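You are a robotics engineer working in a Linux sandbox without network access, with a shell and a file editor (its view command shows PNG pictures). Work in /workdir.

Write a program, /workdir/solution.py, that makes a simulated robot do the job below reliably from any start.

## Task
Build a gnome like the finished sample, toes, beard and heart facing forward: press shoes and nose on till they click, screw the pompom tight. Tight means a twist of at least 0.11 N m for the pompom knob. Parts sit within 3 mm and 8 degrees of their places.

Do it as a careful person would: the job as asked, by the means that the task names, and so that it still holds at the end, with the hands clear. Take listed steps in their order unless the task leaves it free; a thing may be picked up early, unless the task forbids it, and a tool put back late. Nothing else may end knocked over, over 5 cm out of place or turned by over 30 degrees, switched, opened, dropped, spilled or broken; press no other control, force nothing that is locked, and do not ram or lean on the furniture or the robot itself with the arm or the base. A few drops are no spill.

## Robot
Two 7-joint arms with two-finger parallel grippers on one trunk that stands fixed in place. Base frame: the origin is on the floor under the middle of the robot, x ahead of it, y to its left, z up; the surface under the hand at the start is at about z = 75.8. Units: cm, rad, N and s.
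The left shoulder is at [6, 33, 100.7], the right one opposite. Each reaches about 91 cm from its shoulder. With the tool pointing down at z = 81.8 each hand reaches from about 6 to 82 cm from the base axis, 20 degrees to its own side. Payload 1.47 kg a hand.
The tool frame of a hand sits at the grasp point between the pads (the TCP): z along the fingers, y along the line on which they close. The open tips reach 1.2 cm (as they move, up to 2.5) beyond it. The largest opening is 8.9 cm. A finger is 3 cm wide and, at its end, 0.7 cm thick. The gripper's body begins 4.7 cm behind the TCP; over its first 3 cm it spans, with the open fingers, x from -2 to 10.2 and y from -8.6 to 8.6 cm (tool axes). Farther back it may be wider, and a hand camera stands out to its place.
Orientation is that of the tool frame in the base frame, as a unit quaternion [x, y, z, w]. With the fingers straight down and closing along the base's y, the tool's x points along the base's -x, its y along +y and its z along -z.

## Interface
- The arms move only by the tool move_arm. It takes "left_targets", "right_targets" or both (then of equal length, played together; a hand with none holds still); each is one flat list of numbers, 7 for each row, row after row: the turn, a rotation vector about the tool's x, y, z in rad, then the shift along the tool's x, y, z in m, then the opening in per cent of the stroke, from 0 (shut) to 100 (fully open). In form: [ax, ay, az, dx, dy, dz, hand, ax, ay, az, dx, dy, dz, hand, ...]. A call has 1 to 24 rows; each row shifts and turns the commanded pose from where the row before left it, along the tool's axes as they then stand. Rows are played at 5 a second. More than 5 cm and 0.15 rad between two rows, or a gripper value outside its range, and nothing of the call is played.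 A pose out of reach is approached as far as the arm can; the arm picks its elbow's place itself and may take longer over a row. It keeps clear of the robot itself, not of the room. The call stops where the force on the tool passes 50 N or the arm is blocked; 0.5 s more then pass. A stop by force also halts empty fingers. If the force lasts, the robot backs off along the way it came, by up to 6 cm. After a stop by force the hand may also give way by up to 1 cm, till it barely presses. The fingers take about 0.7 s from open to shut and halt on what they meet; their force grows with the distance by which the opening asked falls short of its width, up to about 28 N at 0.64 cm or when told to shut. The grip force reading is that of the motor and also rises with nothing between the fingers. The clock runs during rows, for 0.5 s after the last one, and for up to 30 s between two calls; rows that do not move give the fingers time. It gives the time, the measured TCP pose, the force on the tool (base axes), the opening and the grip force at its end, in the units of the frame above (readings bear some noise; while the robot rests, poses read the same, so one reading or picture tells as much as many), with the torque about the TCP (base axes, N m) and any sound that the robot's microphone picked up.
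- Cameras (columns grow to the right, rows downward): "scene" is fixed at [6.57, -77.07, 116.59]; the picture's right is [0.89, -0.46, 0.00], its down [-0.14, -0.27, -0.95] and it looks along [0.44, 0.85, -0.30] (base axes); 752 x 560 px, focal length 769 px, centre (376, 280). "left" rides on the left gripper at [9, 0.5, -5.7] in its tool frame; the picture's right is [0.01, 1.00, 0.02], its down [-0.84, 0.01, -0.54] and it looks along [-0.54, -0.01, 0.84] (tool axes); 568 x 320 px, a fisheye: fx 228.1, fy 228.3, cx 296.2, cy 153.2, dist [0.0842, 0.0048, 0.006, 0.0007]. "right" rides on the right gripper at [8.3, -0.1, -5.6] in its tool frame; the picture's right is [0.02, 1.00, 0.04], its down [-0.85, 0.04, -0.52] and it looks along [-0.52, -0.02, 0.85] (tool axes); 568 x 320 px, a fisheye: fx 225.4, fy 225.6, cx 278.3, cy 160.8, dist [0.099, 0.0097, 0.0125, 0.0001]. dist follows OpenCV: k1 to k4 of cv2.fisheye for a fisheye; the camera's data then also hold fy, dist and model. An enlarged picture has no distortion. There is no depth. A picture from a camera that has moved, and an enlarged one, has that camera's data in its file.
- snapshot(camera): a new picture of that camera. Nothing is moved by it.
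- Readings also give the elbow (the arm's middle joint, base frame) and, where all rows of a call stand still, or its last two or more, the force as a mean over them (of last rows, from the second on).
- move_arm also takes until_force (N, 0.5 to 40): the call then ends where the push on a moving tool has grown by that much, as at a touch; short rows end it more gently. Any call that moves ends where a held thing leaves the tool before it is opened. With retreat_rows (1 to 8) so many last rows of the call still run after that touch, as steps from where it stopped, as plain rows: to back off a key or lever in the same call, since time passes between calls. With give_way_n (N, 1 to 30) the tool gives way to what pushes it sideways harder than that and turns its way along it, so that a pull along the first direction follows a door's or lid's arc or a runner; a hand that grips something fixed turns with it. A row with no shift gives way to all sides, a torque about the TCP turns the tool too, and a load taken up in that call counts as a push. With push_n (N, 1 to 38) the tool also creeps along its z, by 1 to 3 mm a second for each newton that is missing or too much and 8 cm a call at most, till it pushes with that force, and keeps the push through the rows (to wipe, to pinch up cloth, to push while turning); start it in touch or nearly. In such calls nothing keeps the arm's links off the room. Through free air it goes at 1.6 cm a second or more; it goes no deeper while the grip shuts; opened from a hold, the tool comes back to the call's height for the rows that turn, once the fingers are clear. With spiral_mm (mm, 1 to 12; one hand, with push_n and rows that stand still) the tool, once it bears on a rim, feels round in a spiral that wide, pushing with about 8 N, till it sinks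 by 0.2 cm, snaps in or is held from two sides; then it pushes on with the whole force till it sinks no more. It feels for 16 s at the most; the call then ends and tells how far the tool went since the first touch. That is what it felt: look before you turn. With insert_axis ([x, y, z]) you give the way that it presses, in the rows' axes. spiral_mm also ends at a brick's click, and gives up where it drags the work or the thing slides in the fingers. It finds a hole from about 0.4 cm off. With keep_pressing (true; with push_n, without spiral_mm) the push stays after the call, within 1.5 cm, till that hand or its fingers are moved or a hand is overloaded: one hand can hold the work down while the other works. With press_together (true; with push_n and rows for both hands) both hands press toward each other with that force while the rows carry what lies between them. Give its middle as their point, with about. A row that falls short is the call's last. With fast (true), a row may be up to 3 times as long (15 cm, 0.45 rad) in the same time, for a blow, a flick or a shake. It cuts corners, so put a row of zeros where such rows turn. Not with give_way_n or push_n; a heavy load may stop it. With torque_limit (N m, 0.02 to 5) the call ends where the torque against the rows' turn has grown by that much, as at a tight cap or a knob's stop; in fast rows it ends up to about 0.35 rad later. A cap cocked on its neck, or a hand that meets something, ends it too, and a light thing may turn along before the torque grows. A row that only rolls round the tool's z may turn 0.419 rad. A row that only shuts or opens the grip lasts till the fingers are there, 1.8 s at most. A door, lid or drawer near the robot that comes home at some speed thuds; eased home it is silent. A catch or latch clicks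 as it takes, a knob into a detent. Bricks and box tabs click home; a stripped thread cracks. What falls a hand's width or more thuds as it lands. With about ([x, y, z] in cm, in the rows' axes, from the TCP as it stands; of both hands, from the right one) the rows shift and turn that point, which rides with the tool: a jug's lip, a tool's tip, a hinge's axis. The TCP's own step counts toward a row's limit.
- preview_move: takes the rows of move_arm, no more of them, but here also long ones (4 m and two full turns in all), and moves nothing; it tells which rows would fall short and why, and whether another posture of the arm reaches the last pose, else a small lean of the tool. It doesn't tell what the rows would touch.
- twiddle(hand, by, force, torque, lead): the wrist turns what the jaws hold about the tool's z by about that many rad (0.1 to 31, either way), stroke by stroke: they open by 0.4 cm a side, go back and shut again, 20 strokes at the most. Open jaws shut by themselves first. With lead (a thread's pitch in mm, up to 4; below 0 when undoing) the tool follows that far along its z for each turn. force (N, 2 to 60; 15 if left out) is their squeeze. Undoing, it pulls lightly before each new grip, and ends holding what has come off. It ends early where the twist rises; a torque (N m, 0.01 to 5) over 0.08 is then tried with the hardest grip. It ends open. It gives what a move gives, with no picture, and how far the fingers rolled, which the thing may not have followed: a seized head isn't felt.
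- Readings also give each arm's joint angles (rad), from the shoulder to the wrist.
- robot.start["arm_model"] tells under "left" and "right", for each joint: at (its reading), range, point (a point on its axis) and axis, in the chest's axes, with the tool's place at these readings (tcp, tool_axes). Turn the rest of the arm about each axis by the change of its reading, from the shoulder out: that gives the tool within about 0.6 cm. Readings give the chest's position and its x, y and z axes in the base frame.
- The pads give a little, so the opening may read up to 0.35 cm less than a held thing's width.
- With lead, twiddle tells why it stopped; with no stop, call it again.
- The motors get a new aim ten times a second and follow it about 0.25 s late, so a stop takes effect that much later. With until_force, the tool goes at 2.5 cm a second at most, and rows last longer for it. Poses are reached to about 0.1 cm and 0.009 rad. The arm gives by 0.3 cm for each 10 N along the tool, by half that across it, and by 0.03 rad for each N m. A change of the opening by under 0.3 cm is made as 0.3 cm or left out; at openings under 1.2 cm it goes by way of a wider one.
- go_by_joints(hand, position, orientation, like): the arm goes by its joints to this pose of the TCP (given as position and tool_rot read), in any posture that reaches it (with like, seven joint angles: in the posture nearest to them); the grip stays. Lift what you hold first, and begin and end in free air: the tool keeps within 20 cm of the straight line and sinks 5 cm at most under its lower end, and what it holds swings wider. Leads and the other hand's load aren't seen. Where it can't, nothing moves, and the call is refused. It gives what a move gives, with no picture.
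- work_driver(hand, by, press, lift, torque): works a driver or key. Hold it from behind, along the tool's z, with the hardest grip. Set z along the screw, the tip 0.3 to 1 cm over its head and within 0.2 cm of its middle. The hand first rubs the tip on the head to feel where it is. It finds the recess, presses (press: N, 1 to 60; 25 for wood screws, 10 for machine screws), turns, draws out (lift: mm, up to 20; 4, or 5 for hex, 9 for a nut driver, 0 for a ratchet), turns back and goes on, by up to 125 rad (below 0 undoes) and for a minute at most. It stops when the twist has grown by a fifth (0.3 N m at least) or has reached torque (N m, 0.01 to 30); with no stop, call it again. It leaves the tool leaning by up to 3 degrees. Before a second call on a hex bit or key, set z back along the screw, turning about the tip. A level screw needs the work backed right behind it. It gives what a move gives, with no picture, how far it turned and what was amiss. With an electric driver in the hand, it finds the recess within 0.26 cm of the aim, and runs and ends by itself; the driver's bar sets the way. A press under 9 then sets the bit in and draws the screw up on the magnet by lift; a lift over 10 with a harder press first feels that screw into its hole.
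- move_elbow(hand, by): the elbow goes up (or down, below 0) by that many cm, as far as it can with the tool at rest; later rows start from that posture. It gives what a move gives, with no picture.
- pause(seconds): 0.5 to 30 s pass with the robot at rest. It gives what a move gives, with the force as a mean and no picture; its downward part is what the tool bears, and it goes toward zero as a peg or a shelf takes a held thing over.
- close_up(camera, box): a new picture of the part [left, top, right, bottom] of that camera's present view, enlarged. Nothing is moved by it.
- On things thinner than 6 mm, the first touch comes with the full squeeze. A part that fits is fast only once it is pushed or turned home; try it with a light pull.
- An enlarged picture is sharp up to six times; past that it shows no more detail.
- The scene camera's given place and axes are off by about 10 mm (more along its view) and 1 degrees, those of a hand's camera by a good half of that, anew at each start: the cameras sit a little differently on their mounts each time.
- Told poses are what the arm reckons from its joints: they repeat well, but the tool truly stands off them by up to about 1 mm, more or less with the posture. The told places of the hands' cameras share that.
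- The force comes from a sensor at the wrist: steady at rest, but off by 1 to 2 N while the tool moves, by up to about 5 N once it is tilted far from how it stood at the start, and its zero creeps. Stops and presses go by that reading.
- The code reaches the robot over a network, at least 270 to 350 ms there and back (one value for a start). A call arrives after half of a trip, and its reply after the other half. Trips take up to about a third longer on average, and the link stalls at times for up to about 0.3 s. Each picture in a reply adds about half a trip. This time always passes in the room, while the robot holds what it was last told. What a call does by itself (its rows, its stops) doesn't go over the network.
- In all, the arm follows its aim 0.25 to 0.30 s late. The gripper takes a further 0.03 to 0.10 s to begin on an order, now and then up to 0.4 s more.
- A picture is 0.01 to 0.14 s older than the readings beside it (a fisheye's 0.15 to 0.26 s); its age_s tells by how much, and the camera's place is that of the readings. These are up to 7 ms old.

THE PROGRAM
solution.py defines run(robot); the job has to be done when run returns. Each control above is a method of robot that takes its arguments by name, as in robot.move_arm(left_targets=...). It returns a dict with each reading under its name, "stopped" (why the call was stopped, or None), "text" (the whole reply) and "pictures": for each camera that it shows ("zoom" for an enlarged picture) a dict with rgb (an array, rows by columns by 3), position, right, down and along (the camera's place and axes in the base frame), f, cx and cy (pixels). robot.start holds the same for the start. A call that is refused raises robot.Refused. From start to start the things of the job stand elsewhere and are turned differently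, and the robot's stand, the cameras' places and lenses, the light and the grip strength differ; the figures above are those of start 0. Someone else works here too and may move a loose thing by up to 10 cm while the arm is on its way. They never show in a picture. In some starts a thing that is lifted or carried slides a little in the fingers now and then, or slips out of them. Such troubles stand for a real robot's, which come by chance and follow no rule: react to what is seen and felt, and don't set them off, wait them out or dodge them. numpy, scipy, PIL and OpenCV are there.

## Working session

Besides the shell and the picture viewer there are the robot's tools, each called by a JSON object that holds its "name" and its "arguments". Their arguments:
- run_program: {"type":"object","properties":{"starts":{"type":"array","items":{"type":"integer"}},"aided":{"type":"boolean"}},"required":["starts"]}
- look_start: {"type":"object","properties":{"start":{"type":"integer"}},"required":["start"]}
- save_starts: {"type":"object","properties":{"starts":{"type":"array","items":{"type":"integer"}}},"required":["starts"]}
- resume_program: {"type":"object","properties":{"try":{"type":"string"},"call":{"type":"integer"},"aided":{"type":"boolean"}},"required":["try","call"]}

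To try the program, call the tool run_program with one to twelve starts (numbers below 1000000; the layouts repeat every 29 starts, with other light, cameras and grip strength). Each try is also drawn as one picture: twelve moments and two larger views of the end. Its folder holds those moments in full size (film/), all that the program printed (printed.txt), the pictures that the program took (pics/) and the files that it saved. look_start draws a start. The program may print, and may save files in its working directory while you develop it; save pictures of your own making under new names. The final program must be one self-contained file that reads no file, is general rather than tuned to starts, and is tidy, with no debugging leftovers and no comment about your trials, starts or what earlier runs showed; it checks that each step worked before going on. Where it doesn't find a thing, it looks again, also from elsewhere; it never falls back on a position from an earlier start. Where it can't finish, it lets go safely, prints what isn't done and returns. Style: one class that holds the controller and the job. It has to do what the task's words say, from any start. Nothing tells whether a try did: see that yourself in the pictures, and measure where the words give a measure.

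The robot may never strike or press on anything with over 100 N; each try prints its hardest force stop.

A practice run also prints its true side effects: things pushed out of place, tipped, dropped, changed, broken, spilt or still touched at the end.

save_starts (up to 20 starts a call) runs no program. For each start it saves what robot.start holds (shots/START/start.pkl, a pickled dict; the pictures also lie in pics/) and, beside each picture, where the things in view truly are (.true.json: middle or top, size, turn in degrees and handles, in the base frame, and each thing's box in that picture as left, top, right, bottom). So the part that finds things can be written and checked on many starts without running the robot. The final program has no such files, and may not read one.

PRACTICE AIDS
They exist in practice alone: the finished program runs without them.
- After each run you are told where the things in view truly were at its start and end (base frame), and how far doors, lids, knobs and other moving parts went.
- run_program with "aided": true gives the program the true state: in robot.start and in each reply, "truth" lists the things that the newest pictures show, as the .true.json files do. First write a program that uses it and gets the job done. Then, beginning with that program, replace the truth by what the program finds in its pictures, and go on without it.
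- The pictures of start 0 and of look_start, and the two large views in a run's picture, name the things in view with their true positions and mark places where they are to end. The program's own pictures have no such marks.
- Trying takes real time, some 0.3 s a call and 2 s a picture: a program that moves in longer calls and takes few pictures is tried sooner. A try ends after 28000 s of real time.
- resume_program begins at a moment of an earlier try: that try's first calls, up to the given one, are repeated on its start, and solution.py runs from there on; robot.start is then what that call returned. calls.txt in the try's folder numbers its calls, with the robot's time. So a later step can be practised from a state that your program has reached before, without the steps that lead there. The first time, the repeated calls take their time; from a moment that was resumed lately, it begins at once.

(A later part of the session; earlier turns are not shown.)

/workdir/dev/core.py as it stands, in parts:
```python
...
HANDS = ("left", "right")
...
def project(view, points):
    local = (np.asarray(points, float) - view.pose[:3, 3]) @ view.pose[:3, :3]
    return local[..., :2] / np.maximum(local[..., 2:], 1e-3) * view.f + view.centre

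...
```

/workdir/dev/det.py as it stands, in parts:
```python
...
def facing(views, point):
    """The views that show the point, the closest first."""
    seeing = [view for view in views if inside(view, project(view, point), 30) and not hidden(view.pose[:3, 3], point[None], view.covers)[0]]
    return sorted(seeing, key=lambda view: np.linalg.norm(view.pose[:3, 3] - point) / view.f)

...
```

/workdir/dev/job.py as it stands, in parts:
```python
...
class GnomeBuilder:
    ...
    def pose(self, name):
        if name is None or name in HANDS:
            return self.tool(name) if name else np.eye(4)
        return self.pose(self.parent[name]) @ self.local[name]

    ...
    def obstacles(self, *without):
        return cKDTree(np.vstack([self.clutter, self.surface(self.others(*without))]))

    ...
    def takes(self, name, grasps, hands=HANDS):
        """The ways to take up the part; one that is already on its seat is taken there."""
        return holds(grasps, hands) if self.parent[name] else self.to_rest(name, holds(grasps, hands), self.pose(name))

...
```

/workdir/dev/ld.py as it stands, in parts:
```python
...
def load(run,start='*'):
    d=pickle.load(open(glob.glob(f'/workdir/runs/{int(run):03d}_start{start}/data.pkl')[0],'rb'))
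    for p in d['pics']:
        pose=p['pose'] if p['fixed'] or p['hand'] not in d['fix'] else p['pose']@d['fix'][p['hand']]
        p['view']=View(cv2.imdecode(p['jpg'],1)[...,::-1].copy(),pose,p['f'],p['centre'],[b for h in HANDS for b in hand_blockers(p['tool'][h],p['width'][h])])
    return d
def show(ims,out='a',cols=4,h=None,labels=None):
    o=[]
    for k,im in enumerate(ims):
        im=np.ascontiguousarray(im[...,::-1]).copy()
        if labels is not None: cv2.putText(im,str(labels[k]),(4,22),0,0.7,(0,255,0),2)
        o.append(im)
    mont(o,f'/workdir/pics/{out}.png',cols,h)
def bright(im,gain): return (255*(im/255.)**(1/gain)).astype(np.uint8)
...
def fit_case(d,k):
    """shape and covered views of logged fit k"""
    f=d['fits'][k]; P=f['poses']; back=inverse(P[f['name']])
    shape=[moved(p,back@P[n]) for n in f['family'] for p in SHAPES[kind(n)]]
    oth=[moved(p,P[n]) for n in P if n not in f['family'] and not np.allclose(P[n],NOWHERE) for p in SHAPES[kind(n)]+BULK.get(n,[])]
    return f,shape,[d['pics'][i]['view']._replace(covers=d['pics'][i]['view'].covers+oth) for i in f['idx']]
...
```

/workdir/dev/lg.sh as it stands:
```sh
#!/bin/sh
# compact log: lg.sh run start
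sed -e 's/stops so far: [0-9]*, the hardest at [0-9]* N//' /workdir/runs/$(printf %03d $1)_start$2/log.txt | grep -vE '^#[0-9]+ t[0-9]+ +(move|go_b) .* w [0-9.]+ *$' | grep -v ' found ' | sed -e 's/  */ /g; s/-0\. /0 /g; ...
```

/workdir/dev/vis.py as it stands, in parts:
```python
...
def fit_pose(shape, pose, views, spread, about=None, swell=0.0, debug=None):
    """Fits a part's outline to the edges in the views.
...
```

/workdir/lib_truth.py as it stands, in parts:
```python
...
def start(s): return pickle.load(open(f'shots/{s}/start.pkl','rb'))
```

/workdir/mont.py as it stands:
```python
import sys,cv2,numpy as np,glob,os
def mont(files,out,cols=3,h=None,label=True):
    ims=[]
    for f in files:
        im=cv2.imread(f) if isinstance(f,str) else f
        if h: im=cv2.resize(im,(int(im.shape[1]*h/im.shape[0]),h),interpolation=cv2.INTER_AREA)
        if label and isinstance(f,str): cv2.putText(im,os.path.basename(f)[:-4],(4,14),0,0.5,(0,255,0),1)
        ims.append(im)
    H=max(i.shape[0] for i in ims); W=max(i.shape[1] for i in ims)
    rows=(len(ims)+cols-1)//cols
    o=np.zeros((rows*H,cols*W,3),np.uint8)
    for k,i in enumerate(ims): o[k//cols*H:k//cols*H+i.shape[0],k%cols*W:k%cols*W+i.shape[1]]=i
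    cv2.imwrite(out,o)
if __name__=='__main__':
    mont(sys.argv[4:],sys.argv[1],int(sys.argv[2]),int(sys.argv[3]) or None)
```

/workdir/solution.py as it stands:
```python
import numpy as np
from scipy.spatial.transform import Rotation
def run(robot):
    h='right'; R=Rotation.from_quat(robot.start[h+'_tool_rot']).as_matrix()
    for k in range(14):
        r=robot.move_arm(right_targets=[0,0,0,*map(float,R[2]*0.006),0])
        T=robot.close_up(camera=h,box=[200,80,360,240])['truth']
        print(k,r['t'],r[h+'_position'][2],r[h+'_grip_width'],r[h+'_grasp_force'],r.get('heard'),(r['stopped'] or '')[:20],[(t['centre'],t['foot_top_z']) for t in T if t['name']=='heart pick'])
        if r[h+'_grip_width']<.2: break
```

View /workdir/pics/a.png

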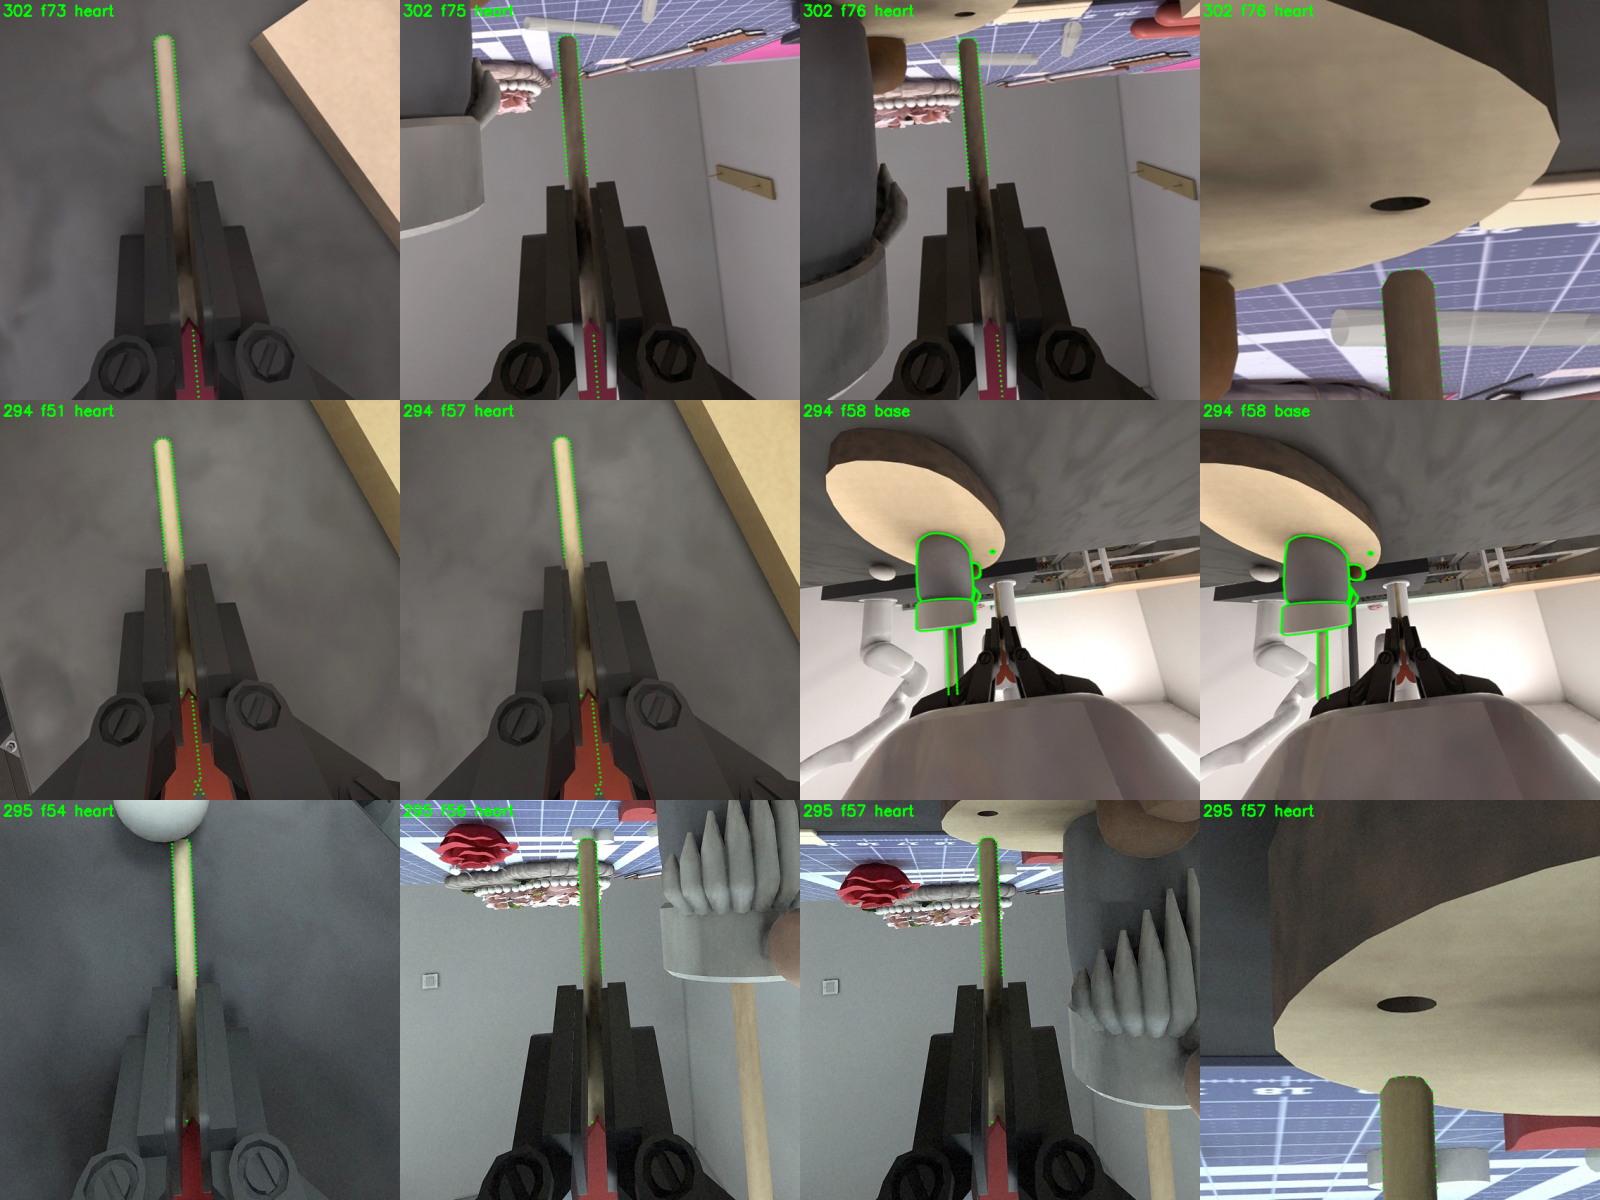

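```bash
cd /workdir/dev; cat > st.py <<'E'
# one line per start: tries per insertion, troubles, weakest supports
import sys,re,glob
for f in sorted(glob.glob(f'/workdir/runs/{int(sys.argv[1]):03d}_start*/log.txt')):
    o=f.split('start')[1][:-8]+':'; 
    for l in open(f):
        w=l.split()
        if w[2]=='==': o+=' |'+w[3][:2]+w[3][-1]
        elif w[2]=='feed' and w[-2]=='h':
            o+='x' if int(w[-3].split(':')[1])>=2 and .6<float(w[-1])<19.6 else '.'
        elif w[2]=='!!': o+=' <%s %s>'%(w[0],' '.join(w[3:])[:34])
        elif w[2]=='--': o+='['+w[3][:2]+']'
        elif 'snap' in l: o+='*'
        elif w[2][:3]=='fit':
            s=float(w[w.index('sup')+1])
            if s<.66: o+=' (%s %s %.2f)'%(w[2][3:],w[3][:3],s)
    print(o)
E
python st.py 13; cat > t_s.py <<'E'
exec(open('ld.py').read())
for s in (300,302):
    d=load(13,s); N={n for n,*_ in d['log']}|{int(p['tag'][1:]) for p in d['pics']}
    gaps=[n for n in range(1,max(N)) if n not in N]; print(s,gaps)
    for g in gaps[:2]:
        for n,c,a,r in d['log']:
            if g-2<=n<g: print(n,c,a.get('hand'),*[(np.array(r[h+'_position']),np.array(r[h+'_joint angles'])) for h in HANDS])
E
OMP_NUM_THREADS=1 python t_s.py | sed 's/array//g; s/  */ /g'
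```

```text
292: |sh1[se]. |sh1 (5 bas 0.25) <#141 the base is not where it was>[se]. (7 bas 0.16) |sh1 (22 bas 0.00)xxxxx..* |sh2..* |boy.. |noe..*[se]. |bed (65 bas 0.00).. |het <#671 the heart slipped out> |het.. |hat.. |pom (94 bas 0.64)xxxxx.
294: |sh1 (5 bas 0.00)xx..* |sh2x..* |boy.. |noe..*[se]. |bed (46 bas 0.00).. |het <#481 the heart slipped out> |hetxxxxxxxxxxxxxx <#673 the heart does not go on>[se]. |hetxxxxxxxxxx. (99 hea 0.47) <#878 the heart is not where it was> (103 hea 0.22)
295: |sh1.*. |sh2.*. |boy.. |noe..*[se]. |bed (43 bas 0.00).. |het <#423 missed the heart> (51 hea 0.02) |hetxxx.. <#567 the heart does not sit right> |het. |hat.. |pomx (89 bas 0.63)
296: |sh1.*. |sh2..* |boy.. |noe.*.[se]. |bed (48 bea 0.62)x.. |het <#494 the heart slipped out> |het.. |hat.. |pomx (86 bas 0.64)
297: |sh1.*. |sh2 (14 bas 0.36).*. |boy.. |noe.*.[se]. |bedxxxx.. |het.. <#446 the heart does not sit right> |het. <#545 the heart does not sit right> |het. |hat <#664 stopped in row 6 (right hand): the> <#665 clear the hat slipped out> |hatx.x |pomxx (101 bas 0.64)
298: |sh1.*. |sh2 (14 bas 0.00).*. |boy (20 bas 0.32) <#220 the base is not where it was>[se] (21 bod 0.30) <#225 clear the body is not in the hand >[se] (22 bod 0.29) <#227 clear the body is not in the hand >[se] (23 bod 0.31) <#229 clear the body is not in the hand >[se] (24 bod 0.30) <#231 clear the body is not in the hand >[se] (25 bod 0.28) <#233 clear the body is not in the hand >
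299: |sh1.*. |sh2 (14 bas 0.38).*. |boy <#200 missed the body> (22 bod 0.14) |boy.. |noe..*[se]. |bed (52 bas 0.00).. |het. (62 hea 0.65). |hat.. |pomx
300: |sh1[se]. |sh1 <#137 it found no way there; nothing mov>[se]. |sh1 <#249 it found no way there; nothing mov>[se]. |sh1 <#359 it found no way there; nothing mov>[se]. |sh1 <#466 it found no way there; nothing mov>[se].
301: |sh1..* |sh2 (14 bas 0.00)..* |boy[se]. |boy.. |noe <#324 no hand can move the nose> |noe <#393 no hand can move the nose> |noe <#461 no hand can move the nose> |noe <#529 no hand can move the nose>
302: |sh1 <#102 it found no way there; nothing mov>[se]. |sh1 <#208 missed the shoe> (22 sho 0.00) |sh1 (29 bas 0.00)..* |sh2..* |boy.. |noe.*.[se]. |bed (63 bea 0.58)x.. |hetxxxxxxxxxxxxxx <#756 the heart does not go on>[se]. |het <#865 the heart slipped out>
300 [137, 249, 359, 466]
135 go_by_joints right (([ 30.1 , 43.93, 111.8 ]), ([-0.43, -0.7 , 0.01, 2.2 , 0. , 1.64, 1.14])) (([ 71.73, -2.07, 101.15]), ([ 0.43, 0.61, 0.01, 1.19, 0.02, 0.95, -0.38]))
136 go_by_joints right (([ 30.11, 43.93, 111.79]), ([-0.43, -0.7 , 0.01, 2.2 , 0. , 1.64, 1.14])) (([72.14, 0.04, 94.25]), ([0.41, 0.88, 0.01, 0.89, 0.19, 1.16, 0.64]))
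247 go_by_joints right (([ 30.1 , 43.93, 112.64]), ([-0.43, -0.69, 0. , 2.17, 0. , 1.66, 1.14])) (([66.09, -5.14, 99.75]), ([ 0.53, 0.45, 0.01, 1.47, -0.43, 0.99, -1.56]))
248 go_by_joints right (([ 30.09, 43.93, 112.64]), ([-0.43, -0.69, 0. , 2.17, 0. , 1.66, 1.14])) (([ 69.85, -1.53, 100.34]), ([ 0.47, 0.7 , 0. , 1.02, -0.04, 1.18, 0.05]))
302 [102]
100 move_arm None (([ 58.84, -18.27, 85.42]), ([ 0.82, 0.95, -0.01, 0.99, -0.18, 1.02, -2.33])) (([ 30.05, -44.01, 111.51]), ([-0.43, -0.7 , 0. , 2.21, 0. , 1.63, 1.14]))
101 go_by_joints left (([ 59.77, -19.1 , 92.86]), ([ 0.81, 0.86, 0. , 0.98, -0.19, 1.03, -2.33])) (([ 30.06, -44.01, 111.51]), ([-0.43, -0.7 , 0. , 2.21, 0. , 1.63, 1.14]))
```

```bash
cd /workdir/dev
cat >> ld.py <<'E'
def revive(run,s,k):
    """a builder in the state of mark k"""
    import os; d=load(run,s); n,blob=d['marks'][k]; st=pickle.load(open(f'/workdir/shots/{s%29}/start.pkl','rb'))
    r=[r for m,c,a,r in d['log'] if m<=n][-1]; st['chest position']=r['chest position']
    class R: start=st
    c=GnomeBuilder(R); c.state=r; c.__dict__.update(pickle.loads(blob)); return c,d
E
cat > t_s.py <<'E'
exec(open('ld.py').read())
c,d=revive(13,301,4)
print([(t.hand,round(t.cost,1)) for t in c.takes('beard',NOSE_GRASPS)],[(t.hand,round(t.cost,1)) for t in c.takes('nose',GRASPS['nose'])])
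for n in ('nose','beard'):
    p=c.pose(n)[:3,3]; q=c.clutter[np.linalg.norm((c.clutter-p)[:,:2],axis=1)<6]-p; print(n,p,len(q),q[:12].round(1).tolist())
V=[d['pics'][i]['view'] for i in [*range(1,9),*range(10,18)]]
ims=[]
for v in facing(V,c.pose('nose')[:3,3])[:2]:
    im=v.rgb.copy()
    for p in project(v,c.clutter): cv2.circle(im,tuple(p.astype(int).tolist()),1,(0,255,0),-1)
    ims.append(im)
show(ims,cols=2)
E
OMP_NUM_THREADS=1 python t_s.py; ./lg.sh 13 294 | awk '/^#84[0-9]/,/^#88/' | cut -c1-140 | head -12;  ./lg.sh 13 302 | tail -6 | cut -c1-150
```

```text
[('left', np.float64(0.5)), ('left', np.float64(2.1))] []
nose [ 58.93 -21.67  76.94] 873 [[-5.5, -1.9, 1.0], [-5.5, -1.1, 1.0], [-5.5, -0.3, 1.0], [-5.5, 0.5, 1.0], [-5.5, 1.3, 1.0], [-5.5, 2.1, 1.0], [-4.7, -3.5, 1.0], [-4.7, -2.7, 1.0], [-4.7, -1.9, 1.0], [-4.7, -1.1, 1.0], [-4.7, -0.3, 1.0], [-4.7, 0.5, 1.0]]
beard [77.86  8.34 83.76] 269 [[-5.3, -2.3, -5.8], [-5.3, -1.5, -5.8], [-4.5, -3.9, -5.8], [-4.5, -3.1, -5.8], [-4.5, -2.3, -5.8], [-4.5, -1.5, -5.8], [-4.5, -0.7, -5.8], [-4.5, 0.1, -5.8], [-4.5, 0.9, -5.8], [-3.7, -4.7, -5.8], [-3.7, -3.9, -5.8], [-3.7, -3.1, -5.8]]
#845 t1290 feed 0.25:-0 0.28:5 h 1.67
#847 t1291 fit96 heart right [37.52 -33.21 79.] -7.0 d [0.08 -0.03 -0.5] [-0.1 3.3 1.1] sup 0.75 len 10 err [0.5 0 -0.5] -179
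#854 t1300 feed 0.22:0 0.39:0 0.60:0 0.69:4 h 1.19
#855 t1301 move r [38.64 -33.33 85.79] F [1.5, 0.5, -0.8] tw 0.14 w 0.6 stopped in row 1 (right hand): the force on the tool changed by as m
#856 t1303 move r [38.66 -33.32 85.78] F [1.2, 0.2, -1.2] tw 0.15 w 0.6 stopped in row 1 (right hand): the force on the tool changed by as m
#857 t1304 move r [38.65 -33.31 85.77] F [1.3, 0.2, -0.2] tw 0.14 w 0.6 stopped in row 1 (right hand): the force on the tool changed by as m
#859 t1305 fit97 heart right [36.43 -33.02 78.34] -8.1 d [-0.6 -0.04 0.02] [-0.5 4.3 0.1] sup 0.79 len 9 err [0.4 0 -0.4] 180
#870 t1318 feed 0.20:1 0.41:1 0.56:2 0.74:2 0.92:2 1.08:2 1.36:1 1.51:2 1.67:2 1.92:2 h -0.81
#878 t1328 fit98 base None [39.06 -27.83 76.55] 171.8 d [-0.05 -0.01 -0.03] [0 -0.1 0.1] sup 0.71 len 93 err [0.2 0.1 0] -0
#878 t1328 fit99 heart base [37.86 -33.58 77.6] -12.5 d [0.65 -0.26 0.4] [0.1 0 -4.3] sup 0.47 len 16 err [-3.9 3.5 -1.6] 165
#878 t1328 !! the heart is not where it was
#881 t1334 go_b r [29.96 -43.97 112.61] F [0.8, 0.6, 0.1] tw -0.01 w 1.4 heard: thud
#855 t1331 fit98 heart None [54.89 -35.6 76.15] -45.1 d [-0.09 -0.05 -0.12] [0 0 -0.] sup 1.00 len 32 err [-0.1 0 0.1] -134
#862 t1343 grip l [54.97 -28.76 78.42] F [-0.3, 0.6, 0.1] tw -0.02 w 0.59 G 26.8 tilt -35
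#863 t1343 fit99 heart left [54.81 -35.6 76.15] 0.5 d [0.01 -0.09 0] [-0.5 -0.1 0.8] sup 0.80 len 10 err [-0.1 0 0.1] -89
#865 t1347 go_b l [54.9 -28.71 85.22] F [-0.3, 0.9, 0.0] tw -0.02 w 0.0 heard: thud stopped (left hand): the held thing left the tool; the commanded p
#865 t1347 !! the heart slipped out
#869 t1355 end
```

View /workdir/pics/a.png

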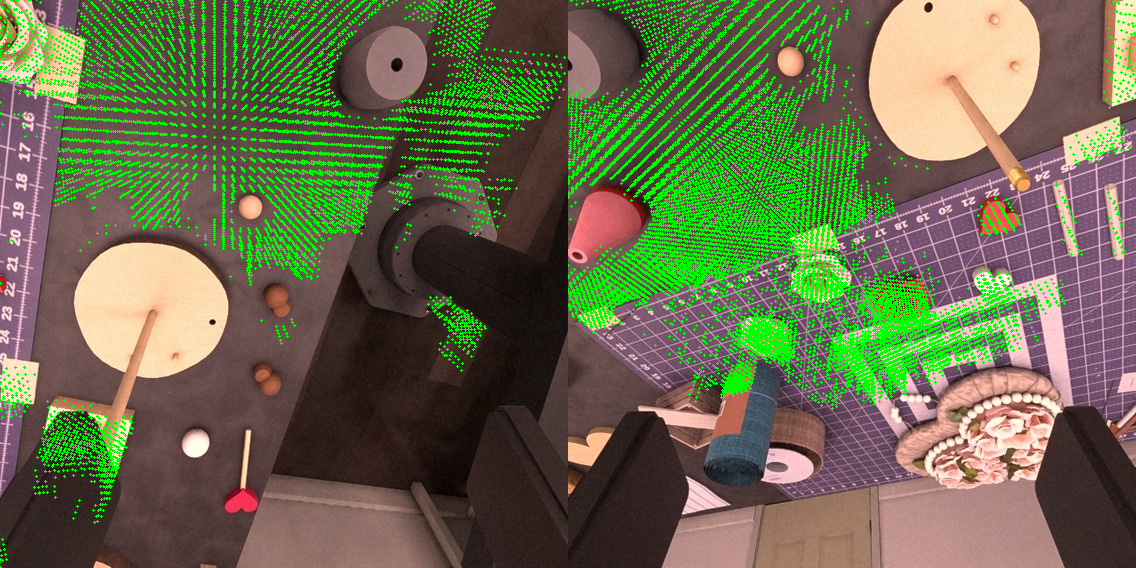

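```bash
cd /workdir/dev; cat >> ld.py <<'E'
def misses(d,k,gain=1.2,size=800):
    f,shape,views=fit_case(d,k); dbg={}; fit=fit_pose(shape,f['fit'][0],views,[.002]*3+[.02]*3+[.01],None,f['fit'][1],dbg); i=0; ims=[]
    for v,(P,N) in zip(views,dbg['keep']):
        z=size/568; im=cv2.resize(bright(v.rgb,gain),None,fx=z,fy=z)
        for p,g,t in zip(project(v,P),dbg['good'][i:],dbg['top'][i:]):
            cv2.circle(im,tuple(np.rint(((p+.5)*z-.5)*16).astype(int).tolist()),14,(0,255,0) if g else (255,0,0) if t>4 else (0,80,255),-1,cv2.LINE_AA,4)
        i+=len(P); ims.append(im)
    return ims
E
cat > t_s.py <<'E'
exec(open('ld.py').read())
d=load(13,296); print([(k,f['name'],round(f['fit'][2],2)) for k,f in enumerate(d['fits']) if f['fit'][2]<.76])
show([misses(d,86)[0],misses(d,48)[0]],cols=2)
E
OMP_NUM_THREADS=1 python t_s.py | sed 's/np.float64//g'
```

```text
[(48, 'beard', (0.62)), (82, 'base', (0.71)), (86, 'base', (0.64))]
```

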